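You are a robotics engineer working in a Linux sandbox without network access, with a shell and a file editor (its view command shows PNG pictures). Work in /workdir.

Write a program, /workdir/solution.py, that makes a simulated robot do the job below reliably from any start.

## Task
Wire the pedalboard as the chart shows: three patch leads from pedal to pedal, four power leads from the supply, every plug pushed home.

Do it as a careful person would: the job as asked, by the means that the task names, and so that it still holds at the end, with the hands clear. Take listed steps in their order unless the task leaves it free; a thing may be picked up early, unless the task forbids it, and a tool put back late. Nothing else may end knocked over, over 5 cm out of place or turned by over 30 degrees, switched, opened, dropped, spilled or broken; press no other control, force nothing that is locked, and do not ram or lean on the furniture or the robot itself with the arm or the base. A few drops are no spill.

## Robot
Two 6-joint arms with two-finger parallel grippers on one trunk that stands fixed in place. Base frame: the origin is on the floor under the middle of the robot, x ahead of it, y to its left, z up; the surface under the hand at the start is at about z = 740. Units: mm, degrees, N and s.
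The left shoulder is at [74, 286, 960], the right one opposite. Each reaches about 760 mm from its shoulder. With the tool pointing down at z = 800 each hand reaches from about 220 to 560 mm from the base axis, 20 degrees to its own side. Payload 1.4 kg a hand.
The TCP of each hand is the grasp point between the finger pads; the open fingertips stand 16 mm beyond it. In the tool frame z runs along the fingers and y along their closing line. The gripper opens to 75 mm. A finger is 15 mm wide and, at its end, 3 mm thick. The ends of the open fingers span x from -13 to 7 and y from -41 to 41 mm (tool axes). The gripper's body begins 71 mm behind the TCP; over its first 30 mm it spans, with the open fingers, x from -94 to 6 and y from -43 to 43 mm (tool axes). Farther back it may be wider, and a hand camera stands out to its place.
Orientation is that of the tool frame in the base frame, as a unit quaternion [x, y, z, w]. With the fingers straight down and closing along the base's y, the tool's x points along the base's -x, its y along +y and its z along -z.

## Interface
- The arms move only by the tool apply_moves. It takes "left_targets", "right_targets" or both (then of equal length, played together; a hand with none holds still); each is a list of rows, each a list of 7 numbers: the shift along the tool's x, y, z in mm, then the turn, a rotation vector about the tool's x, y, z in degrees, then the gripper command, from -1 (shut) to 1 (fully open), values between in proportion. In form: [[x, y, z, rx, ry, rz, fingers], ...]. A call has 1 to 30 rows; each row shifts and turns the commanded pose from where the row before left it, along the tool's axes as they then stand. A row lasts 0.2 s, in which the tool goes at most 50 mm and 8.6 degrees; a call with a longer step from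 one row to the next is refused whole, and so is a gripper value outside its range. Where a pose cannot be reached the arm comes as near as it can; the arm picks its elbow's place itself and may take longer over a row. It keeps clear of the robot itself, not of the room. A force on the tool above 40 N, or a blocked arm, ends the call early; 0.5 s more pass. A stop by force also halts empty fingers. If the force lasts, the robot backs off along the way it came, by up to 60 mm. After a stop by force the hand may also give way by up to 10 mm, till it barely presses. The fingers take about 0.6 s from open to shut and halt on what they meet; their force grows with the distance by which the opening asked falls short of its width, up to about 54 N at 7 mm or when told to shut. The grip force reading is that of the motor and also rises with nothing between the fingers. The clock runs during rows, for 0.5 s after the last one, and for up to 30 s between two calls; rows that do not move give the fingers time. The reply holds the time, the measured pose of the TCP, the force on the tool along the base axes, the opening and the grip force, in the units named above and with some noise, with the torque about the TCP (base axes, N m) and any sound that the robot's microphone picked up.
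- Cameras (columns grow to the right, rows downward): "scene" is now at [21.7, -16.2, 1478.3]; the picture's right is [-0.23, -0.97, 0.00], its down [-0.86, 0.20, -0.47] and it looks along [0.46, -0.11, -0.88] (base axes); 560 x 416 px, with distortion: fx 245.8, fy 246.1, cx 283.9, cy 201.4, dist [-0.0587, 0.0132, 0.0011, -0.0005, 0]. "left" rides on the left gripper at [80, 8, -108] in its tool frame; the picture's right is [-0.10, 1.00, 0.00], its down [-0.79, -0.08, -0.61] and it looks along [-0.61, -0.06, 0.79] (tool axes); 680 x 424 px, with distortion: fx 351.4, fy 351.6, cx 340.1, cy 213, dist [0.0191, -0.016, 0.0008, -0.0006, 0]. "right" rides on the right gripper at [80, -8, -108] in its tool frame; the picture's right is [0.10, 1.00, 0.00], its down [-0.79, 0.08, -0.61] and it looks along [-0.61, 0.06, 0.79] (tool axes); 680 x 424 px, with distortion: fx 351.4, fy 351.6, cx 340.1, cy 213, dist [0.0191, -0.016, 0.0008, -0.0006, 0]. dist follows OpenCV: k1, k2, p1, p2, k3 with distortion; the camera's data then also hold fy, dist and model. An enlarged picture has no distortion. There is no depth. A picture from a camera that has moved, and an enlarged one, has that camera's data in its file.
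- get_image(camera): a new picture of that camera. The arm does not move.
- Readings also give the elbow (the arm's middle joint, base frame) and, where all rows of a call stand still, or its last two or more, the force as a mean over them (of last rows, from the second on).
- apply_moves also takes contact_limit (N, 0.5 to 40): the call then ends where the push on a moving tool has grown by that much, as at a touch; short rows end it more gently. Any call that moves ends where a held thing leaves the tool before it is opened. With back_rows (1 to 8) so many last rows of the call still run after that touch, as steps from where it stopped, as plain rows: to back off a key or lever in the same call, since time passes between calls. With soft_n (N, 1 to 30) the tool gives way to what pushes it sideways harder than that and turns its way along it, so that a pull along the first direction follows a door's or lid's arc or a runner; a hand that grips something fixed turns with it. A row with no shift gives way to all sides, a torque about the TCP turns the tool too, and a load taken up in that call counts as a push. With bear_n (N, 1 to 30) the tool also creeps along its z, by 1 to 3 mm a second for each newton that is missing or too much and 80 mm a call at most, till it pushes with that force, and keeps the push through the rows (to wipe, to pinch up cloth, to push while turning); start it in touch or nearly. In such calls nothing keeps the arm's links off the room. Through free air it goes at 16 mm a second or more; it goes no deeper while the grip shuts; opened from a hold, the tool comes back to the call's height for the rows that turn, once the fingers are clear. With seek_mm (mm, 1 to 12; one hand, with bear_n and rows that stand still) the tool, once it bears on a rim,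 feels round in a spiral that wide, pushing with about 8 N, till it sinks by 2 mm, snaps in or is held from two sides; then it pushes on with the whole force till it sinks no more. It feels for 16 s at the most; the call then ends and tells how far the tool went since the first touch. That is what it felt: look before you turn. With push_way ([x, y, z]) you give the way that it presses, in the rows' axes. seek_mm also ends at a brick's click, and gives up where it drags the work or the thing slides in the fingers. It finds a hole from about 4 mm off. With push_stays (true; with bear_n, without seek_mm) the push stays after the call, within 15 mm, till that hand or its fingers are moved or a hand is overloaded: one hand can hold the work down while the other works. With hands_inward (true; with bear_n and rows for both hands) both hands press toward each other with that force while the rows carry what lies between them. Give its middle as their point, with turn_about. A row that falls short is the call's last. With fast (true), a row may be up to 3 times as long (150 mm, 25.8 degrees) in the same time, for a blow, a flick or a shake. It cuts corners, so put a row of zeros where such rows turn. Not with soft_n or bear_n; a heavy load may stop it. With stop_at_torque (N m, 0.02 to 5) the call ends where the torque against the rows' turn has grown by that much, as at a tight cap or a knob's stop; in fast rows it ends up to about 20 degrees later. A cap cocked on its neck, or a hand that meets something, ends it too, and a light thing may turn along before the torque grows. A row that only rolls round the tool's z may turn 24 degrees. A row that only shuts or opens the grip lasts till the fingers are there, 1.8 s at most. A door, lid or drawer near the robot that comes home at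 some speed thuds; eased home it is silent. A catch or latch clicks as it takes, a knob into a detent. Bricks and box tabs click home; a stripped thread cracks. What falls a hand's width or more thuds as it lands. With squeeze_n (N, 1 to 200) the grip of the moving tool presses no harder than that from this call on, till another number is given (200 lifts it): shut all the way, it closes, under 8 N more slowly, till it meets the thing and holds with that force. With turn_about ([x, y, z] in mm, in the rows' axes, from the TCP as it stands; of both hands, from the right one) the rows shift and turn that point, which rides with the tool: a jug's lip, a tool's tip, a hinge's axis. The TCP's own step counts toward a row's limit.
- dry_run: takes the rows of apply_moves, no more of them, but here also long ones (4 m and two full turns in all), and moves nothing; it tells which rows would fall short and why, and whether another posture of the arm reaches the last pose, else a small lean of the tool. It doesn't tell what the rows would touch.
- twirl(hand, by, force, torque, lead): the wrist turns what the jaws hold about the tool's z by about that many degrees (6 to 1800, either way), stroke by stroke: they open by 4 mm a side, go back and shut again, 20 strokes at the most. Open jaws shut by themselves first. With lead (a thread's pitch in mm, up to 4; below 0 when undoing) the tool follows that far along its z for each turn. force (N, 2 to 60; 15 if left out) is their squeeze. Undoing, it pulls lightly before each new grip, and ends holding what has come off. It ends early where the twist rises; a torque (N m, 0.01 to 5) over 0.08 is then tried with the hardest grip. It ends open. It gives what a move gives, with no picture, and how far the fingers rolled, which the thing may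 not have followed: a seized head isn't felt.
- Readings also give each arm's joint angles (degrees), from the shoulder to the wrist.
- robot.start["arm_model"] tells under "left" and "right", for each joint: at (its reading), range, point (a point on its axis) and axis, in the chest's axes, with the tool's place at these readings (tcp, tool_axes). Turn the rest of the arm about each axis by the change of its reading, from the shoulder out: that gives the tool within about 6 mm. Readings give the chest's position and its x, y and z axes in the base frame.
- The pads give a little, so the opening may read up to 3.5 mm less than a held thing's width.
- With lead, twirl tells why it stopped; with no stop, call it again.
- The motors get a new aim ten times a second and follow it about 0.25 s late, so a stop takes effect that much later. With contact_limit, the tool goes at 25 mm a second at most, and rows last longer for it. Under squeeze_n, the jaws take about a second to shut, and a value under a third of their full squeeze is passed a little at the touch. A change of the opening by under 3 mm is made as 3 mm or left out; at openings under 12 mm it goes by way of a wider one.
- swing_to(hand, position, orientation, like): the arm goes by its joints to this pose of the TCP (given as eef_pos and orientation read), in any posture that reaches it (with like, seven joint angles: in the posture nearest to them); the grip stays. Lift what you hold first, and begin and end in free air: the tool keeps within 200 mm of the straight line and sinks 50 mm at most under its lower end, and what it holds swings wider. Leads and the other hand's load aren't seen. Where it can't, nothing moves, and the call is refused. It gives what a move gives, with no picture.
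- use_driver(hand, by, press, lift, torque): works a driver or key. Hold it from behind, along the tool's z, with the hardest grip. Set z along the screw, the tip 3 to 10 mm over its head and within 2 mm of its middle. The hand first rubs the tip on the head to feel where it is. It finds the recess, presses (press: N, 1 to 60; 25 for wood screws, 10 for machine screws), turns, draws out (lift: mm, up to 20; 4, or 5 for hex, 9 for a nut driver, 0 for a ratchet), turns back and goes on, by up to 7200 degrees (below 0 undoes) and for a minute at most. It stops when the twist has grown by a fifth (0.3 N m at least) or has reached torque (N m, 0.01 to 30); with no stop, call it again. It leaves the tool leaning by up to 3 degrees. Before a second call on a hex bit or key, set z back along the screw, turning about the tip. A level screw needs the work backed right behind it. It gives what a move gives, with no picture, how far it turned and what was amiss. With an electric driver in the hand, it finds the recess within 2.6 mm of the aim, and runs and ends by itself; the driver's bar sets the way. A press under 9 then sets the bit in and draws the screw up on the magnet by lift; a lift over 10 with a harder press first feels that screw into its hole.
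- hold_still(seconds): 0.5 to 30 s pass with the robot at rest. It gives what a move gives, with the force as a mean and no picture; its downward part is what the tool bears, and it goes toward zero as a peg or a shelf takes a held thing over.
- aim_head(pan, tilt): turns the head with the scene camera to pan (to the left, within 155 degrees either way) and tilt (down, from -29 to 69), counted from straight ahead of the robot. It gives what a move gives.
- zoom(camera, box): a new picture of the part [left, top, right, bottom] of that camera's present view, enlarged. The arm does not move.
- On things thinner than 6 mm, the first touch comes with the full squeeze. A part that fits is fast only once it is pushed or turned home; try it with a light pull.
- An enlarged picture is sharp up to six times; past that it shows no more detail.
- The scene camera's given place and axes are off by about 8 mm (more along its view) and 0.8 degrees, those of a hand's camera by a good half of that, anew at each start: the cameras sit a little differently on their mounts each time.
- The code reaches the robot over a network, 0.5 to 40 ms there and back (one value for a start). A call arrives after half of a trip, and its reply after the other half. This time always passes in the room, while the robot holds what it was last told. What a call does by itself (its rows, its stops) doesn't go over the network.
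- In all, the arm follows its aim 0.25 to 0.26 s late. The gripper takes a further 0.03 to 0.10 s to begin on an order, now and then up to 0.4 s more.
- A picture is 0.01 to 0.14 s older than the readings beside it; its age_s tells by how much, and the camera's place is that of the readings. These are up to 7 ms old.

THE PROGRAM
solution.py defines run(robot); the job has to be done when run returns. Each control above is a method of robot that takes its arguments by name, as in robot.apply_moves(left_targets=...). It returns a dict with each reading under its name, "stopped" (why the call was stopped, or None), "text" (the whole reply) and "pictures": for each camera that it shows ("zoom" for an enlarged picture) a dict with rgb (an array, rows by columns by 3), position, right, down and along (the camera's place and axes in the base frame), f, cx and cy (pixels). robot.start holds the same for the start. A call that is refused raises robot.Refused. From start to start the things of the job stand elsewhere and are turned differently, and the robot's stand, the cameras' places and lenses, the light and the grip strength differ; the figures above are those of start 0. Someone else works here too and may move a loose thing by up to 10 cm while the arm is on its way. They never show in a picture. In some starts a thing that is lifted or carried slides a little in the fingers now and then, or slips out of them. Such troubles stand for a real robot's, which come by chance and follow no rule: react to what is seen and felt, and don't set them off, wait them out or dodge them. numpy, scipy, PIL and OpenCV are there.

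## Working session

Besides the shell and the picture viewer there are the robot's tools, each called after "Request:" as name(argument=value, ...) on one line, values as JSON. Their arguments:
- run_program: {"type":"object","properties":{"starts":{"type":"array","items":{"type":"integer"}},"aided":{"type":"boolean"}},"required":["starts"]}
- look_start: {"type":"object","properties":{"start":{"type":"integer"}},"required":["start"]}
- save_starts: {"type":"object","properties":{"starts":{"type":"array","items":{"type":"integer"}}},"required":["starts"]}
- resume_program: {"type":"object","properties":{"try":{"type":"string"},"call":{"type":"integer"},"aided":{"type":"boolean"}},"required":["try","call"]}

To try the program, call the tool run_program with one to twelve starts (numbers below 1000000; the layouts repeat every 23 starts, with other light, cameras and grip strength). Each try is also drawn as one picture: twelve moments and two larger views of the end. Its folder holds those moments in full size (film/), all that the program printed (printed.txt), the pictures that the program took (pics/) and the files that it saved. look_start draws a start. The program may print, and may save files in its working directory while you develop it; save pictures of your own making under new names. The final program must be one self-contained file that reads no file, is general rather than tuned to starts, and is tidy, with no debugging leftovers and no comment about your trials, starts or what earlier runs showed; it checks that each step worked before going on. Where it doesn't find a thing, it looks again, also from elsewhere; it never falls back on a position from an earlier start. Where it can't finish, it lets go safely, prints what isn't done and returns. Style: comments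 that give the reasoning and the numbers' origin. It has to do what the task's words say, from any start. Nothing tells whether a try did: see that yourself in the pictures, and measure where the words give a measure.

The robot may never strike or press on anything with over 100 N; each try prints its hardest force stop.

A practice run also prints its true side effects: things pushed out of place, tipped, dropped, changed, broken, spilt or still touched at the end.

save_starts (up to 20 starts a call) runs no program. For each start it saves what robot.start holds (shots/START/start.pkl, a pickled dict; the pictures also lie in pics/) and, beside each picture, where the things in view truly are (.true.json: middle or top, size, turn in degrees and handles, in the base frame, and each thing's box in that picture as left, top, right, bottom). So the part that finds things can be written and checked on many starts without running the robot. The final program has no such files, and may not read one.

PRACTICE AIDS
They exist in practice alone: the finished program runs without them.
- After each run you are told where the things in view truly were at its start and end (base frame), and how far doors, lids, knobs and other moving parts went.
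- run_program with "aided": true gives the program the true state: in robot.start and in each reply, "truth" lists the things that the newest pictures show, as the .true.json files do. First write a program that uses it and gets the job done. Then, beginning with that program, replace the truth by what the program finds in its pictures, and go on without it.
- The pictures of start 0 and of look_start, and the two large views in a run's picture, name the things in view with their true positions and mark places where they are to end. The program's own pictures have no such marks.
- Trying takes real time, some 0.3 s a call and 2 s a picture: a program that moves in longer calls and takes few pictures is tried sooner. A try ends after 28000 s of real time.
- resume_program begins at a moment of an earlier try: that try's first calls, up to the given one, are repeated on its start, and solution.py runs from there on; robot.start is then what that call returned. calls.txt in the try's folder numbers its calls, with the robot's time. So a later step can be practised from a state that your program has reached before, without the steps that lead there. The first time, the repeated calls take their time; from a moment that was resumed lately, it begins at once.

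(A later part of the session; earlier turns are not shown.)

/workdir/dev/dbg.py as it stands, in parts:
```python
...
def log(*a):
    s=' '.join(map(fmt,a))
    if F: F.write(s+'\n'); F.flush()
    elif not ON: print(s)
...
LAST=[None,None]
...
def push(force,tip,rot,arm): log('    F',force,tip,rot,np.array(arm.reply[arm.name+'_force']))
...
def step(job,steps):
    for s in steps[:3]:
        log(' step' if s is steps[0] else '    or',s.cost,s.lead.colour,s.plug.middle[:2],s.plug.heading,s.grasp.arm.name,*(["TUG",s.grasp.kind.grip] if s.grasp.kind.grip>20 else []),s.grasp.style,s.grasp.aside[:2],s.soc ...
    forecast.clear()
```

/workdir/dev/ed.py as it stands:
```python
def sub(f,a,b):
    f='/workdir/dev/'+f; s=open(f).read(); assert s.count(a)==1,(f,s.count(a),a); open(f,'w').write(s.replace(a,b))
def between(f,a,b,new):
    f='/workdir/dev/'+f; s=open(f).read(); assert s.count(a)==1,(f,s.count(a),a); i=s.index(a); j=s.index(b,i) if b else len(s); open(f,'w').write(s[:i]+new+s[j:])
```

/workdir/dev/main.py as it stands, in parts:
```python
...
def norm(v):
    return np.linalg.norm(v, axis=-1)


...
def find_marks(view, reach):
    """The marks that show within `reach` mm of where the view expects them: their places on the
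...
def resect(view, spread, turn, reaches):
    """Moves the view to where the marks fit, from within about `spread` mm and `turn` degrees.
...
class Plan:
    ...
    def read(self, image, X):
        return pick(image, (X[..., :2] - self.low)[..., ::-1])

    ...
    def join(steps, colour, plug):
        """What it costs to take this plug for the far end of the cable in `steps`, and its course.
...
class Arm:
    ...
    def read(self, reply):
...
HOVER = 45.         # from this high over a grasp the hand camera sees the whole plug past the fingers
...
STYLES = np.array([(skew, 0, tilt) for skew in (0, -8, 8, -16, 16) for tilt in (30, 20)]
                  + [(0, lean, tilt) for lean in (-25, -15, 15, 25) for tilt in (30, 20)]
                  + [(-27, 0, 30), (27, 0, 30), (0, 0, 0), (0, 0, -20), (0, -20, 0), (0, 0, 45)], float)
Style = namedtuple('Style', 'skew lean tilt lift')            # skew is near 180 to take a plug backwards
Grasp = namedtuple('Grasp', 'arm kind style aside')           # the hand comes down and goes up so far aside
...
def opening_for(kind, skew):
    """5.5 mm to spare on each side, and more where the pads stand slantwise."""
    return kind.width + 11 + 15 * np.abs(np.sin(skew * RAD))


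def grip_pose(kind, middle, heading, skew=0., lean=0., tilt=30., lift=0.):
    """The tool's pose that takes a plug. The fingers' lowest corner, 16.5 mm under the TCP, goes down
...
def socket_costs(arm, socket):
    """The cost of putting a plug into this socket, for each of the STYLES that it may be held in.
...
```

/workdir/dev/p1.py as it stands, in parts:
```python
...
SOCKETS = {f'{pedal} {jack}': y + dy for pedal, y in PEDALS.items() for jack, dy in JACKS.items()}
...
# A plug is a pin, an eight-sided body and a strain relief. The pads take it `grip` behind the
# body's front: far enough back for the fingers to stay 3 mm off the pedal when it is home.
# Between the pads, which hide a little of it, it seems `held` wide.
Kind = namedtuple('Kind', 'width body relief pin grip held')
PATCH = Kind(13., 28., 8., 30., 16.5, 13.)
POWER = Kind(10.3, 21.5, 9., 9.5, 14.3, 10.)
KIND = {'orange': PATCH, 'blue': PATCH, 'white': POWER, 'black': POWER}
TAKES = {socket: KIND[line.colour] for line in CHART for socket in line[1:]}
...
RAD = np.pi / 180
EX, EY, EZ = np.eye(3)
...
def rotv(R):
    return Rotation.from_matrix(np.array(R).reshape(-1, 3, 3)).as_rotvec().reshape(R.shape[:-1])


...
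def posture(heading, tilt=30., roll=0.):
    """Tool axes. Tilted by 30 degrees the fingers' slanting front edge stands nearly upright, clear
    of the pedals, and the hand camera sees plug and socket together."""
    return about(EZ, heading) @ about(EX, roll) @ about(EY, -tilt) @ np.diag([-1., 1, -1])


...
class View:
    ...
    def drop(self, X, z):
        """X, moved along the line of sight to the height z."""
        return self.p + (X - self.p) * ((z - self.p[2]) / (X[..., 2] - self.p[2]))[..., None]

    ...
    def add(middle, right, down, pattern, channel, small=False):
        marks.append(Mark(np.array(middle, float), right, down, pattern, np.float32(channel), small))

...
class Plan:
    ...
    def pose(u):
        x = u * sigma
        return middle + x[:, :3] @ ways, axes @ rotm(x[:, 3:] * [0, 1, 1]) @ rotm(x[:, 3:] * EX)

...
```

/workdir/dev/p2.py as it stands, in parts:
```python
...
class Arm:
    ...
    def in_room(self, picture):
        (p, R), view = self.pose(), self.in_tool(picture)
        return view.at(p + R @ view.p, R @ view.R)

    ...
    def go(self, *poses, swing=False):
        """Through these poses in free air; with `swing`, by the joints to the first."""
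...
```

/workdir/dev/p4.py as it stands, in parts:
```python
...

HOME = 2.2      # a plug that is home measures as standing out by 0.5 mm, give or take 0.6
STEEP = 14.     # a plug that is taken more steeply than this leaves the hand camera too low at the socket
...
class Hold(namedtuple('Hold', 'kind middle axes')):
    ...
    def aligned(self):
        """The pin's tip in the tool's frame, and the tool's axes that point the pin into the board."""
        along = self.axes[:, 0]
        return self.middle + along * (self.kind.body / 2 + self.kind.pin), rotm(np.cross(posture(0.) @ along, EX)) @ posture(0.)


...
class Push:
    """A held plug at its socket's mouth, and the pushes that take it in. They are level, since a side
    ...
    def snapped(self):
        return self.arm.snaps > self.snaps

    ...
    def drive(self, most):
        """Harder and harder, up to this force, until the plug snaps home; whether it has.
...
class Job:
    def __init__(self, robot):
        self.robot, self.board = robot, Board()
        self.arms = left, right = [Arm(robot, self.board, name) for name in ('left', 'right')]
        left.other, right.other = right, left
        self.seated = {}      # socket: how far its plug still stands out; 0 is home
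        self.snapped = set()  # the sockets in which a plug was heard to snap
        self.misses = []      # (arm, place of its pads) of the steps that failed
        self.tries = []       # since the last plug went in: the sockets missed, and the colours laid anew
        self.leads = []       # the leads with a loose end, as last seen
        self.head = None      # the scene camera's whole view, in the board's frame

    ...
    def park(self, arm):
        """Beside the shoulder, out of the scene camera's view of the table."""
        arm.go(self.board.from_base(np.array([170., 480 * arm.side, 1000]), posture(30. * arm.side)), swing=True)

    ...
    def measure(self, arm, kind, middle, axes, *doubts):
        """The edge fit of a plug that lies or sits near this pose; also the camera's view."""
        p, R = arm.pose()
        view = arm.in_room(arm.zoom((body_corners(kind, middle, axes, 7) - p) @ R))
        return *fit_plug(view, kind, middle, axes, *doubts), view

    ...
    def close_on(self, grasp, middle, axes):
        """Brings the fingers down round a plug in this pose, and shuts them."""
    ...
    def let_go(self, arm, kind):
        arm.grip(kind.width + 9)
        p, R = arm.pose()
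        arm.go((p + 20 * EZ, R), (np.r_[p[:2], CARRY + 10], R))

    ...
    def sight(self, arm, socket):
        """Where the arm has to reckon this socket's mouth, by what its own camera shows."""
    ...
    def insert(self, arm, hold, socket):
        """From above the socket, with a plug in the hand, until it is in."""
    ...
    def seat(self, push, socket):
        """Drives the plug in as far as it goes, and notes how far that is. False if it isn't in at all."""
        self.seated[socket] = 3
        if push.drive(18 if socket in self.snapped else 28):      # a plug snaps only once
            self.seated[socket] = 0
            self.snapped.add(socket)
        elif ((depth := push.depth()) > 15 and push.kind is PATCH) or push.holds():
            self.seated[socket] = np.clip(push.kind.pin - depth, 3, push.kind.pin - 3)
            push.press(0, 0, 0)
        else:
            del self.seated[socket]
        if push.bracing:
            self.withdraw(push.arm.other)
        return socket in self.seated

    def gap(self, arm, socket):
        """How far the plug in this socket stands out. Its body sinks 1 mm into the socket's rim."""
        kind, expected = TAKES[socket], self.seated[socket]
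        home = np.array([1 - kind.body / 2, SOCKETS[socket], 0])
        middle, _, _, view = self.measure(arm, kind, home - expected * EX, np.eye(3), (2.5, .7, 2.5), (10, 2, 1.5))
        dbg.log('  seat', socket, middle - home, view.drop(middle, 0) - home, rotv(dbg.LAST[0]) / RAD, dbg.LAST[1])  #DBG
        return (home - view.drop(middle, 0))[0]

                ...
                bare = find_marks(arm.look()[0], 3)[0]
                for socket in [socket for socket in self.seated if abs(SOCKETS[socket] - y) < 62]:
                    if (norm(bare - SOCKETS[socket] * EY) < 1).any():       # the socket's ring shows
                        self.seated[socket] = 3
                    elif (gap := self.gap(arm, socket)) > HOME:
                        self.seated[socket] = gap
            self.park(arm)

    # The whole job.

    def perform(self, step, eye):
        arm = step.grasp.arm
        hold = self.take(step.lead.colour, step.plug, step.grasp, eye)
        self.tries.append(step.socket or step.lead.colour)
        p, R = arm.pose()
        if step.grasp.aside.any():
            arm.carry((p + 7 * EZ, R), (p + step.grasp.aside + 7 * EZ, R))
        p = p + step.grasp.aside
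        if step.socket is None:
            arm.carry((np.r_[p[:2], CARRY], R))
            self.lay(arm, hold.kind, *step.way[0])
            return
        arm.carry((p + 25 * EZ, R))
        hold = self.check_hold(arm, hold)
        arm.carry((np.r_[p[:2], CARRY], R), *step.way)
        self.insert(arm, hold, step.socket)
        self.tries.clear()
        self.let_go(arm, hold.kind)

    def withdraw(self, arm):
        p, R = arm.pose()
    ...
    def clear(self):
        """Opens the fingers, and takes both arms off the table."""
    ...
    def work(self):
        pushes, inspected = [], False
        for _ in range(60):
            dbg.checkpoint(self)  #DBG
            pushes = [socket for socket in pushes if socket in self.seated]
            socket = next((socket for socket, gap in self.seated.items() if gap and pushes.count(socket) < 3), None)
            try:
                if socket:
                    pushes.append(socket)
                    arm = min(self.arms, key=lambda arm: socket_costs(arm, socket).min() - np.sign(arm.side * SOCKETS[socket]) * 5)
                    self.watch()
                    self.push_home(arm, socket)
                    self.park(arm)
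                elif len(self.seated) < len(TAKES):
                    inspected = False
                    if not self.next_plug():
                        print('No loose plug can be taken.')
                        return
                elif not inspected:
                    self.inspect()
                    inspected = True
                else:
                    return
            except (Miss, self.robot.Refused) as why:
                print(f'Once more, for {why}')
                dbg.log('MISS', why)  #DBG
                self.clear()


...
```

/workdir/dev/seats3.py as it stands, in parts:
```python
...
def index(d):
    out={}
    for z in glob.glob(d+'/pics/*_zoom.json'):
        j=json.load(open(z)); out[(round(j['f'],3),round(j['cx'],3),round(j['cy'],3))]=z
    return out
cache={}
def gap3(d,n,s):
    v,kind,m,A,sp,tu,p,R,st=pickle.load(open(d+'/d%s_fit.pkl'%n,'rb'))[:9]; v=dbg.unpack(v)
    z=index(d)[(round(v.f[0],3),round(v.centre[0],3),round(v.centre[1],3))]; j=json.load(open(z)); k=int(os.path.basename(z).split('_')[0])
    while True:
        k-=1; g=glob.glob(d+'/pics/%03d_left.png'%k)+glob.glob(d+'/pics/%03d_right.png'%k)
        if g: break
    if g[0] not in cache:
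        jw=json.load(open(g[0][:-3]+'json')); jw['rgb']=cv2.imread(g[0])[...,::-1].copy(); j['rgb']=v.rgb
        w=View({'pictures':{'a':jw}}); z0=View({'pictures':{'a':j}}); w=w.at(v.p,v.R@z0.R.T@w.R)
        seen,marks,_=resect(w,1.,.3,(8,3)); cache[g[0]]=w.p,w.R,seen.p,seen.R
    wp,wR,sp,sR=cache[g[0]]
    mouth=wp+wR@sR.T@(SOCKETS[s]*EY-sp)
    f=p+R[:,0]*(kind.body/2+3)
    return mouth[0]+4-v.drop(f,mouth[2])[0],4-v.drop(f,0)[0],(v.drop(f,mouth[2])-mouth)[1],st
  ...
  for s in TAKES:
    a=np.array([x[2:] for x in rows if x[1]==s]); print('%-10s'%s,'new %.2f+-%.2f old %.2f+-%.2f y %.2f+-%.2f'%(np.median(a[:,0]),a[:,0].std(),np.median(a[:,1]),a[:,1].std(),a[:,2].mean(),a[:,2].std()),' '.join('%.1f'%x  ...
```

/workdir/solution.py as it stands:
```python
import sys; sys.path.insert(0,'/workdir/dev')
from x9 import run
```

```bash
cd /workdir/dev; python - <<'E'
s=open('seats3.py').read()
s=s.replace("seen,marks,_=resect(w,1.,.3,(8,3)); cache[g[0]]=w.p,w.R,seen.p,seen.R","cache[g[0]]=find_marks(w,3)")
s=s.replace('''    wp,wR,sp,sR=cache[g[0]]
    mouth=wp+wR@sR.T@(SOCKETS[s]*EY-sp)
''','''    X,seen=cache[g[0]]; mouth=SOCKETS[s]*EY
    near=(X[:,0]==0)&(norm(X-mouth)<36)
    if near.any(): mouth=mouth+np.median((seen-X)[near],0)
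    st=near.sum()
''').replace("' '.join('%.1f'%x for x in a[:,0])","' '.join('%.1f%s'%(x,'*'*(k==0)) for x,k in a[:,[0,3]])")
open('seats4.py','w').write(s)
E
python seats4.py 047 049
```

```text
Traceback (most recent call last):
  File "/workdir/dev/seats4.py", line 35, in <module>
    a=np.array([x[2:] for x in rows if x[1]==s]); print('%-10s'%s,'new %.2f+-%.2f old %.2f+-%.2f y %.2f+-%.2f'%(np.median(a[:,0]),a[:,0].std(),np.median(a[:,1]),a[:,1].std(),a[:,2].mean(),a[:,2].std()),' '.join('%.1f%s'%(x,'*'*(k==0)) for x,k in a[:,[0,3]]))
                                                                                                                                                                                                          ~~~~~~~~^^^^^^^^^^^^^^^^^^^^^^^^^^^^^^^^^^^^^^^^^^^^^^^
  File "/workdir/dev/seats4.py", line 35, in <genexpr>
    a=np.array([x[2:] for x in rows if x[1]==s]); print('%-10s'%s,'new %.2f+-%.2f old %.2f+-%.2f y %.2f+-%.2f'%(np.median(a[:,0]),a[:,0].std(),np.median(a[:,1]),a[:,1].std(),a[:,2].mean(),a[:,2].std()),' '.join('%.1f%s'%(x,'*'*(k==0)) for x,k in a[:,[0,3]]))
                                                                                                                                                                                                                               ~~~^^~~~~~
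TypeError: can't multiply sequence by non-int of type 'numpy.bool'
```

```bash
cd /workdir/dev; sed -i "s/'\*'\*(k==0)/'*'*int(k==0)/" seats4.py; python seats4.py 047 049
```

```text
DRIVE OUT  new 1.01+-0.48 old 0.24+-0.39 y 0.34+-0.21 -0.4 1.0 1.5 1.0 1.0 1.1 1.5 1.1 1.0 1.0 1.0 0.8 1.1 2.4 0.9 1.0 1.0 0.9 1.0 0.2 1.0 1.3
PHASE IN   new 0.52+-0.45 old 0.18+-0.31 y -0.20+-0.16 -0.9 0.6 0.9 0.3 0.4 0.4 0.5 0.7 0.4 0.5 1.0 0.5 0.6 1.8 0.5 0.6 0.4 0.3 0.6 0.2 0.6 0.4
PHASE OUT  new 0.82+-0.30 old 0.34+-0.48 y 0.06+-0.15 0.9 0.7 0.9 0.7 0.8 0.8 1.2 1.1 0.8 0.8 0.7 0.8 1.1 0.8 0.6 0.7 0.8 0.7 2.1 0.5 0.6 0.8
DELAY IN   new 0.86+-0.17 old 0.32+-0.49 y 0.22+-0.05 1.4 0.9 0.8 0.9 0.9 1.0 1.0 1.1 0.7 1.3 0.6 0.9 0.8 1.0 0.9 0.8 0.8 0.9 0.8 0.9 0.8 0.7
DELAY OUT  new 1.03+-0.70 old 0.65+-0.71 y 0.58+-0.35 1.0 1.1 1.0 1.1 -1.2 0.9 1.3 0.9 1.1 0.8 0.9 2.6 1.2 1.0 1.1 1.5 1.7 1.0 1.0 1.0 2.7 0.8
REVERB IN  new 0.98+-0.36 old 0.56+-0.32 y 0.02+-0.11 1.0 1.0 1.0 1.4 0.6 0.9 1.0 1.0 1.0 1.0 0.8 1.0 1.1 0.9 0.8 1.4 2.5 1.0 0.9 0.9 0.8 0.9
DRIVE 9V   new 0.83+-0.48 old 0.25+-0.38 y 0.21+-0.16 -0.6 1.0 1.3 0.8 0.9 0.8 1.5 0.8 0.8 1.0 1.3 0.8 1.0 2.2 0.5 0.9 0.7 0.8 0.9 0.7 0.8 0.9
supply 1   new 0.85+-0.53 old 0.41+-0.62 y -0.01+-0.14 0.5 0.7 1.0 2.0 0.8 0.9 1.6 0.8 1.0 1.2 2.1 0.8 2.6 1.6 0.8 0.8 1.1 0.8 0.8 0.9 0.6 0.8
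PHASE 9V   new 0.86+-0.27 old 0.43+-0.38 y 0.28+-0.16 0.6 0.8 0.8 0.8 1.0 1.0 0.9 0.9 0.8 1.5 0.7 0.9 0.9 1.7 1.1 0.8 1.0 0.4 1.0 0.7 0.9 0.7
supply 2   new 0.95+-0.31 old 0.42+-0.36 y -0.26+-0.15 0.4 1.1 1.1 0.9 1.3 0.9 1.0 0.9 1.0 1.2 1.0 0.9 1.1 1.3 1.9 1.7 0.6 0.7 0.9 0.9 0.8 0.9
supply 3   new 0.95+-0.23 old 0.52+-0.46 y 0.04+-0.18 1.0 1.3 1.0 1.8 0.9 1.0 0.9 0.9 0.9 0.7 0.9 0.8 1.0 1.4 1.0 0.8 0.9 1.1 1.1 0.9 0.9
DELAY 9V   new 0.92+-0.19 old 0.57+-0.43 y 0.21+-0.08 0.9 0.9 0.8 1.0 1.2 1.0 0.9 1.0 1.2 0.9 0.7 1.0 1.0 1.0 0.8 1.5 0.7 0.9 1.3 0.8 0.8 0.8
supply 4   new 0.81+-0.23 old 0.40+-0.47 y 0.09+-0.16 0.6 0.6 0.9 1.5 0.8 1.1 1.3 0.8 0.8 0.6 0.6 0.9 0.9 0.5 1.1 0.9 0.7 0.8 0.8 0.8 0.8 0.6
REVERB 9V  new 0.85+-0.71 old 0.52+-0.53 y 0.30+-0.14 0.7 0.6 1.3 2.2 -1.2 0.8 0.8 0.9 1.0 0.6 0.7 1.8 0.8 0.3 0.8 1.7 2.4 0.9 1.0 0.9 1.4 0.8
```

```bash
cd /workdir/dev; cp p1.py p1.050; cp p2.py p2.050; cp p3.py p3.050; cp p4.py p4.050; python - <<'E'
from ed import *
sub('p1.py','stay 3 mm off the pedal','stay 4 mm off the pedal')
sub('p1.py','30., 16.5, 13.)','30., 17.5, 13.)')
sub('p1.py','9.5, 14.3, 10.)','9.5, 15., 10.)')
sub('p4.py','HOME = 2.2      # a plug that is home measures as standing out by 0.5 mm, give or take 0.6','HOME = .5       # the gap between a plug and its socket is measured to 0.2 mm')
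sub('p4.py',"        self.snapped = set()  # the sockets in which a plug was heard to snap","        self.snapped = {}     # socket whose plug was heard to snap: how often it has been pushed since")
sub('p4.py','''        if push.drive(18 if socket in self.snapped else 28):      # a plug snaps only once
            self.seated[socket] = 0
            self.snapped.add(socket)
''','''        if socket in self.snapped:      # a plug snaps only once, and the rest of its way is easy
            push.drive(15.5)
            self.seated[socket] = HOME
            self.snapped[socket] += 1
        elif push.drive(28):
            self.seated[socket] = HOME
            self.snapped[socket] = 0
''')
s=open('p4.py').read()
a=s.index('    def gap(self, arm, socket):'); b=s.index('    # The whole job.')
s=s[:a]+'''    def gauge(self, arm, socket):
        """Measures and notes how far the plug in this socket stands out. Gives the socket's mouth."""
        kind, mouth = TAKES[socket], self.sight(arm, socket)
        expected = mouth - (kind.body / 2 + self.seated[socket]) * EX
        middle, axes, _, view = self.measure(arm, kind, expected, np.eye(3), (2.5, .7, 2.5), (10, 2, 1.5))
        pin = view.drop(middle + axes[:, 0] * (kind.body / 2 + 3), mouth[2])     # the body may droop, the pin can't
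        gap = 3 - (pin - mouth)[0]
        bare = (norm(find_marks(arm.in_room(arm.wide), 3)[0] - SOCKETS[socket] * EY) < 1).any()     # the socket's ring shows
        dbg.log('  seat', socket, middle - mouth + kind.body / 2 * EX, np.r_[-gap, (pin - mouth)[1], bare], rotv(axes) / RAD, dbg.LAST[1])  #DBG
        if bare or gap > 5:
            self.snapped.pop(socket, None)
        # With each further push it is likelier that the measure is off than that the plug is.
        home = socket in self.snapped and gap < HOME * (1 + self.snapped[socket])
        self.seated[socket] = 0 if home else np.clip(gap, HOME, kind.pin)
        return mouth

    def push_home(self, arm, socket):
        """Takes hold of a plug that stands out of its socket, and pushes it home. The grip is 2 mm
        farther back than usual, so that the fingers surely don't meet the pedal first."""
        kind, style = TAKES[socket], Style(0., 0., STYLES[socket_costs(arm, socket).argmin(), 2], 0.)
        grasp = Grasp(arm, kind._replace(grip=kind.grip + 2), style, np.zeros(3))
        p, R = grip_pose(kind, np.array([-kind.body / 2 - self.seated[socket], SOCKETS[socket], 0]), 0., *style)
        arm.width = opening_for(kind, 0)
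        arm.go((np.r_[p[:2], 70], R), (p + HOVER * EZ, R), swing=True)
        mouth = self.gauge(arm, socket)
        if not (gap := self.seated[socket]):
            return
        try:
            hold = self.close_on(grasp, mouth - (kind.body / 2 + gap) * EX, np.eye(3))._replace(kind=kind)
        except Miss:
            if arm.opening < kind.width - 2.5:       # the plug has fallen out
                del self.seated[socket]
                self.snapped.pop(socket, None)
            raise
        p, R = arm.pose()
        if not self.seat(Push(arm, hold, (p + R @ hold.aligned()[0]) * [0, 1, 1] + mouth * EX), socket):
            self.insert(arm, hold, socket)
        if gap < 1:       # it looked home and has borne the hardest push, so its snap went unheard
            self.snapped.setdefault(socket, 0)
            self.seated[socket] = HOME
        self.let_go(arm, kind)
        self.gauge(arm, socket)

    def inspect(self):
        """Looks at all plugs once more, for the later work may have drawn one out."""
        for arm in self.arms:
            arm.width = 75
            for y in (208 * arm.side, 76 * arm.side):
                arm.go((np.array([-45, y, 65]), posture(0.)), swing=True)
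                for socket in self.seated:
                    if abs(SOCKETS[socket] - y) < 62:
                        self.gauge(arm, socket)
            self.park(arm)

'''+s[b:]
open('p4.py','w').write(s)
sub('p4.py','''        self.tries.clear()
        self.let_go(arm, hold.kind)
''','''        self.tries.clear()
        self.let_go(arm, hold.kind)
        self.gauge(arm, step.socket)
''')
sub('p4.py','pushes.count(socket) < 3','pushes.count(socket) < 5')
E
grep -n 'snapped' p4.py | cut -c1-140; ./build.sh final; python lint.py; ./build.sh "dbg.STOP=45"; python - <<'E'
import re
s=open('/workdir/dev/sum.sh').read()
print(s)
E
```

```text
48:    def snapped(self):
82:        return self.snapped() or (self.depth() > 8 if self.kind is PATCH else self.depth() + 2 * gain > 3.5) or self.holds()
120:        if not self.snapped() and self.arm.side * y > 0:
127:            if self.snapped() or self.depth() > self.kind.pin + (5 if force < 21 else 0) or force > most:
129:            if self.press(5, force - 4, *[force] * 8, .6 * force, 3) < 2.5 and not self.snapped():
131:        if self.snapped():        # that is some 2 mm short of home
135:        dbg.log('  pushed', y, self.snapped(), force, self.depth())  #DBG
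136:        return self.snapped()
145:        self.snapped = {}     # socket whose plug was heard to snap: how often it has been pushed since
443:        if socket in self.snapped:      # a plug snaps only once, and the rest of its way is easy
446:            self.snapped[socket] += 1
449:            self.snapped[socket] = 0
469:            self.snapped.pop(socket, None)
471:        home = socket in self.snapped and gap < HOME * (1 + self.snapped[socket])
491:                self.snapped.pop(socket, None)
497:            self.snapped.setdefault(socket, 0)
unused def run
undefined []
1820 lines; longest 149 ; over 140: 4
#!/bin/bash
# one line per round
for d in "$@"; do echo "## $d"; awk '
/^== round/ {if(l)print l; l=sprintf("r%s c%s",$3,$5); n=0}
/^ step/ {s=$0; sub(/^ step /,"",s); gsub(/\.[0-9]+/,"",s); sub(/ \([0-9]+ \[.*/,"",s); sub(/ \[0 0\]/,"",s); sub(/ \(0 0 30 0\)/,"",s); sub(/None.*/,"LAY",s); l=l" "s}
/  mark/ {n++}
/pushed/ {l=l sprintf(" | %s%s %sN d%.0f",(n>1? n"x ":""),($3=="True"?"ok":"NO"),int($4),$5)}
/stops so far/ {l=l (/40 N \(the/?" F!":" b")}
/out of reach,/ {l=l" R!"}
/caught/ {l=l" CAUGHT"}
/^  seat/ {g=$0; sub(/^[^]]*\] \[/,"",g); split(g,a," "); l=l" g"a[1]}
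/^MISS/ {l=l" "substr($0,1,70)}
/^END/ {print l; print $0}' /workdir/runs/$d/log.txt; done
```

```bash
cd /workdir/dev && ls && wc -l p1.py p2.py p3.py p4.py && cat build.sh && cat ../solution.py | head -30 && cat sum.sh
```

```text
__pycache__
a.png
a.txt
arm.py
b.png
b.txt
ba1.pkl
ba1.py
build.sh
c.png
cal1.pkl
cal1.py
cal2.pkl
cal2.py
cal3.py
cal4.py
dbg.py
depth.py
e1.py
ed.py
edge.py
fc.py
final_050.py
find.py
frame.pkl
hv.py
kin.py
lab.py
lay.pkl
lib.py
lint.py
m1.png
m2.png
main.py
mont.py
off.py
ortho.py
p1.049
p1.050
p1.bak
p1.py
p1.v2
p2.049
p2.050
p2.bak
p2.py
p2.v2
p3.049
p3.050
p3.bak
p3.py
p3.v2
p4.049
p4.050
p4.bak
p4.py
p4.v2
pl.py
rec.py
sc.py
seats.py
seats2.py
seats3.py
seats4.py
sum.sh
t1.py
t10.py
t11.py
t12.py
t13.py
t14.py
t15.py
t16.py
t17.py
t2.py
t3.py
t4.py
t5.py
t6.py
t7.py
t8.py
t9.py
trk.py
x1.py
x2.py
x3.py
x4.py
x5.py
x6.py
x7.py
x8.py
x9.py
   537 p1.py
   322 p2.py
   363 p3.py
   636 p4.py
  1858 total
#!/bin/bash
# build.sh [python lines for the dev wrapper]  |  build.sh final
cd /workdir; cat dev/p1.py dev/p2.py dev/p3.py dev/p4.py > dev/main.py
if [ "$1" = final ]; then grep -v '#DBG$' dev/main.py > solution.py
else printf "import sys; sys.path.insert(0,'/workdir/dev')\nimport dbg\n$1\nfrom main import run\n" > solution.py; fi
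import sys; sys.path.insert(0,'/workdir/dev')
import dbg
dbg.STOP=45
from main import run
#!/bin/bash
# one line per round
for d in "$@"; do echo "## $d"; awk '
/^== round/ {if(l)print l; l=sprintf("r%s c%s",$3,$5); n=0}
/^ step/ {s=$0; sub(/^ step /,"",s); gsub(/\.[0-9]+/,"",s); sub(/ \([0-9]+ \[.*/,"",s); sub(/ \[0 0\]/,"",s); sub(/ \(0 0 30 0\)/,"",s); sub(/None.*/,"LAY",s); l=l" "s}
/  mark/ {n++}
/pushed/ {l=l sprintf(" | %s%s %sN d%.0f",(n>1? n"x ":""),($3=="True"?"ok":"NO"),int($4),$5)}
/stops so far/ {l=l (/40 N \(the/?" F!":" b")}
/out of reach,/ {l=l" R!"}
/caught/ {l=l" CAUGHT"}
/^  seat/ {g=$0; sub(/^[^]]*\] \[/,"",g); split(g,a," "); l=l" g"a[1]}
/^MISS/ {l=l" "substr($0,1,70)}
/^END/ {print l; print $0}' /workdir/runs/$d/log.txt; done
```

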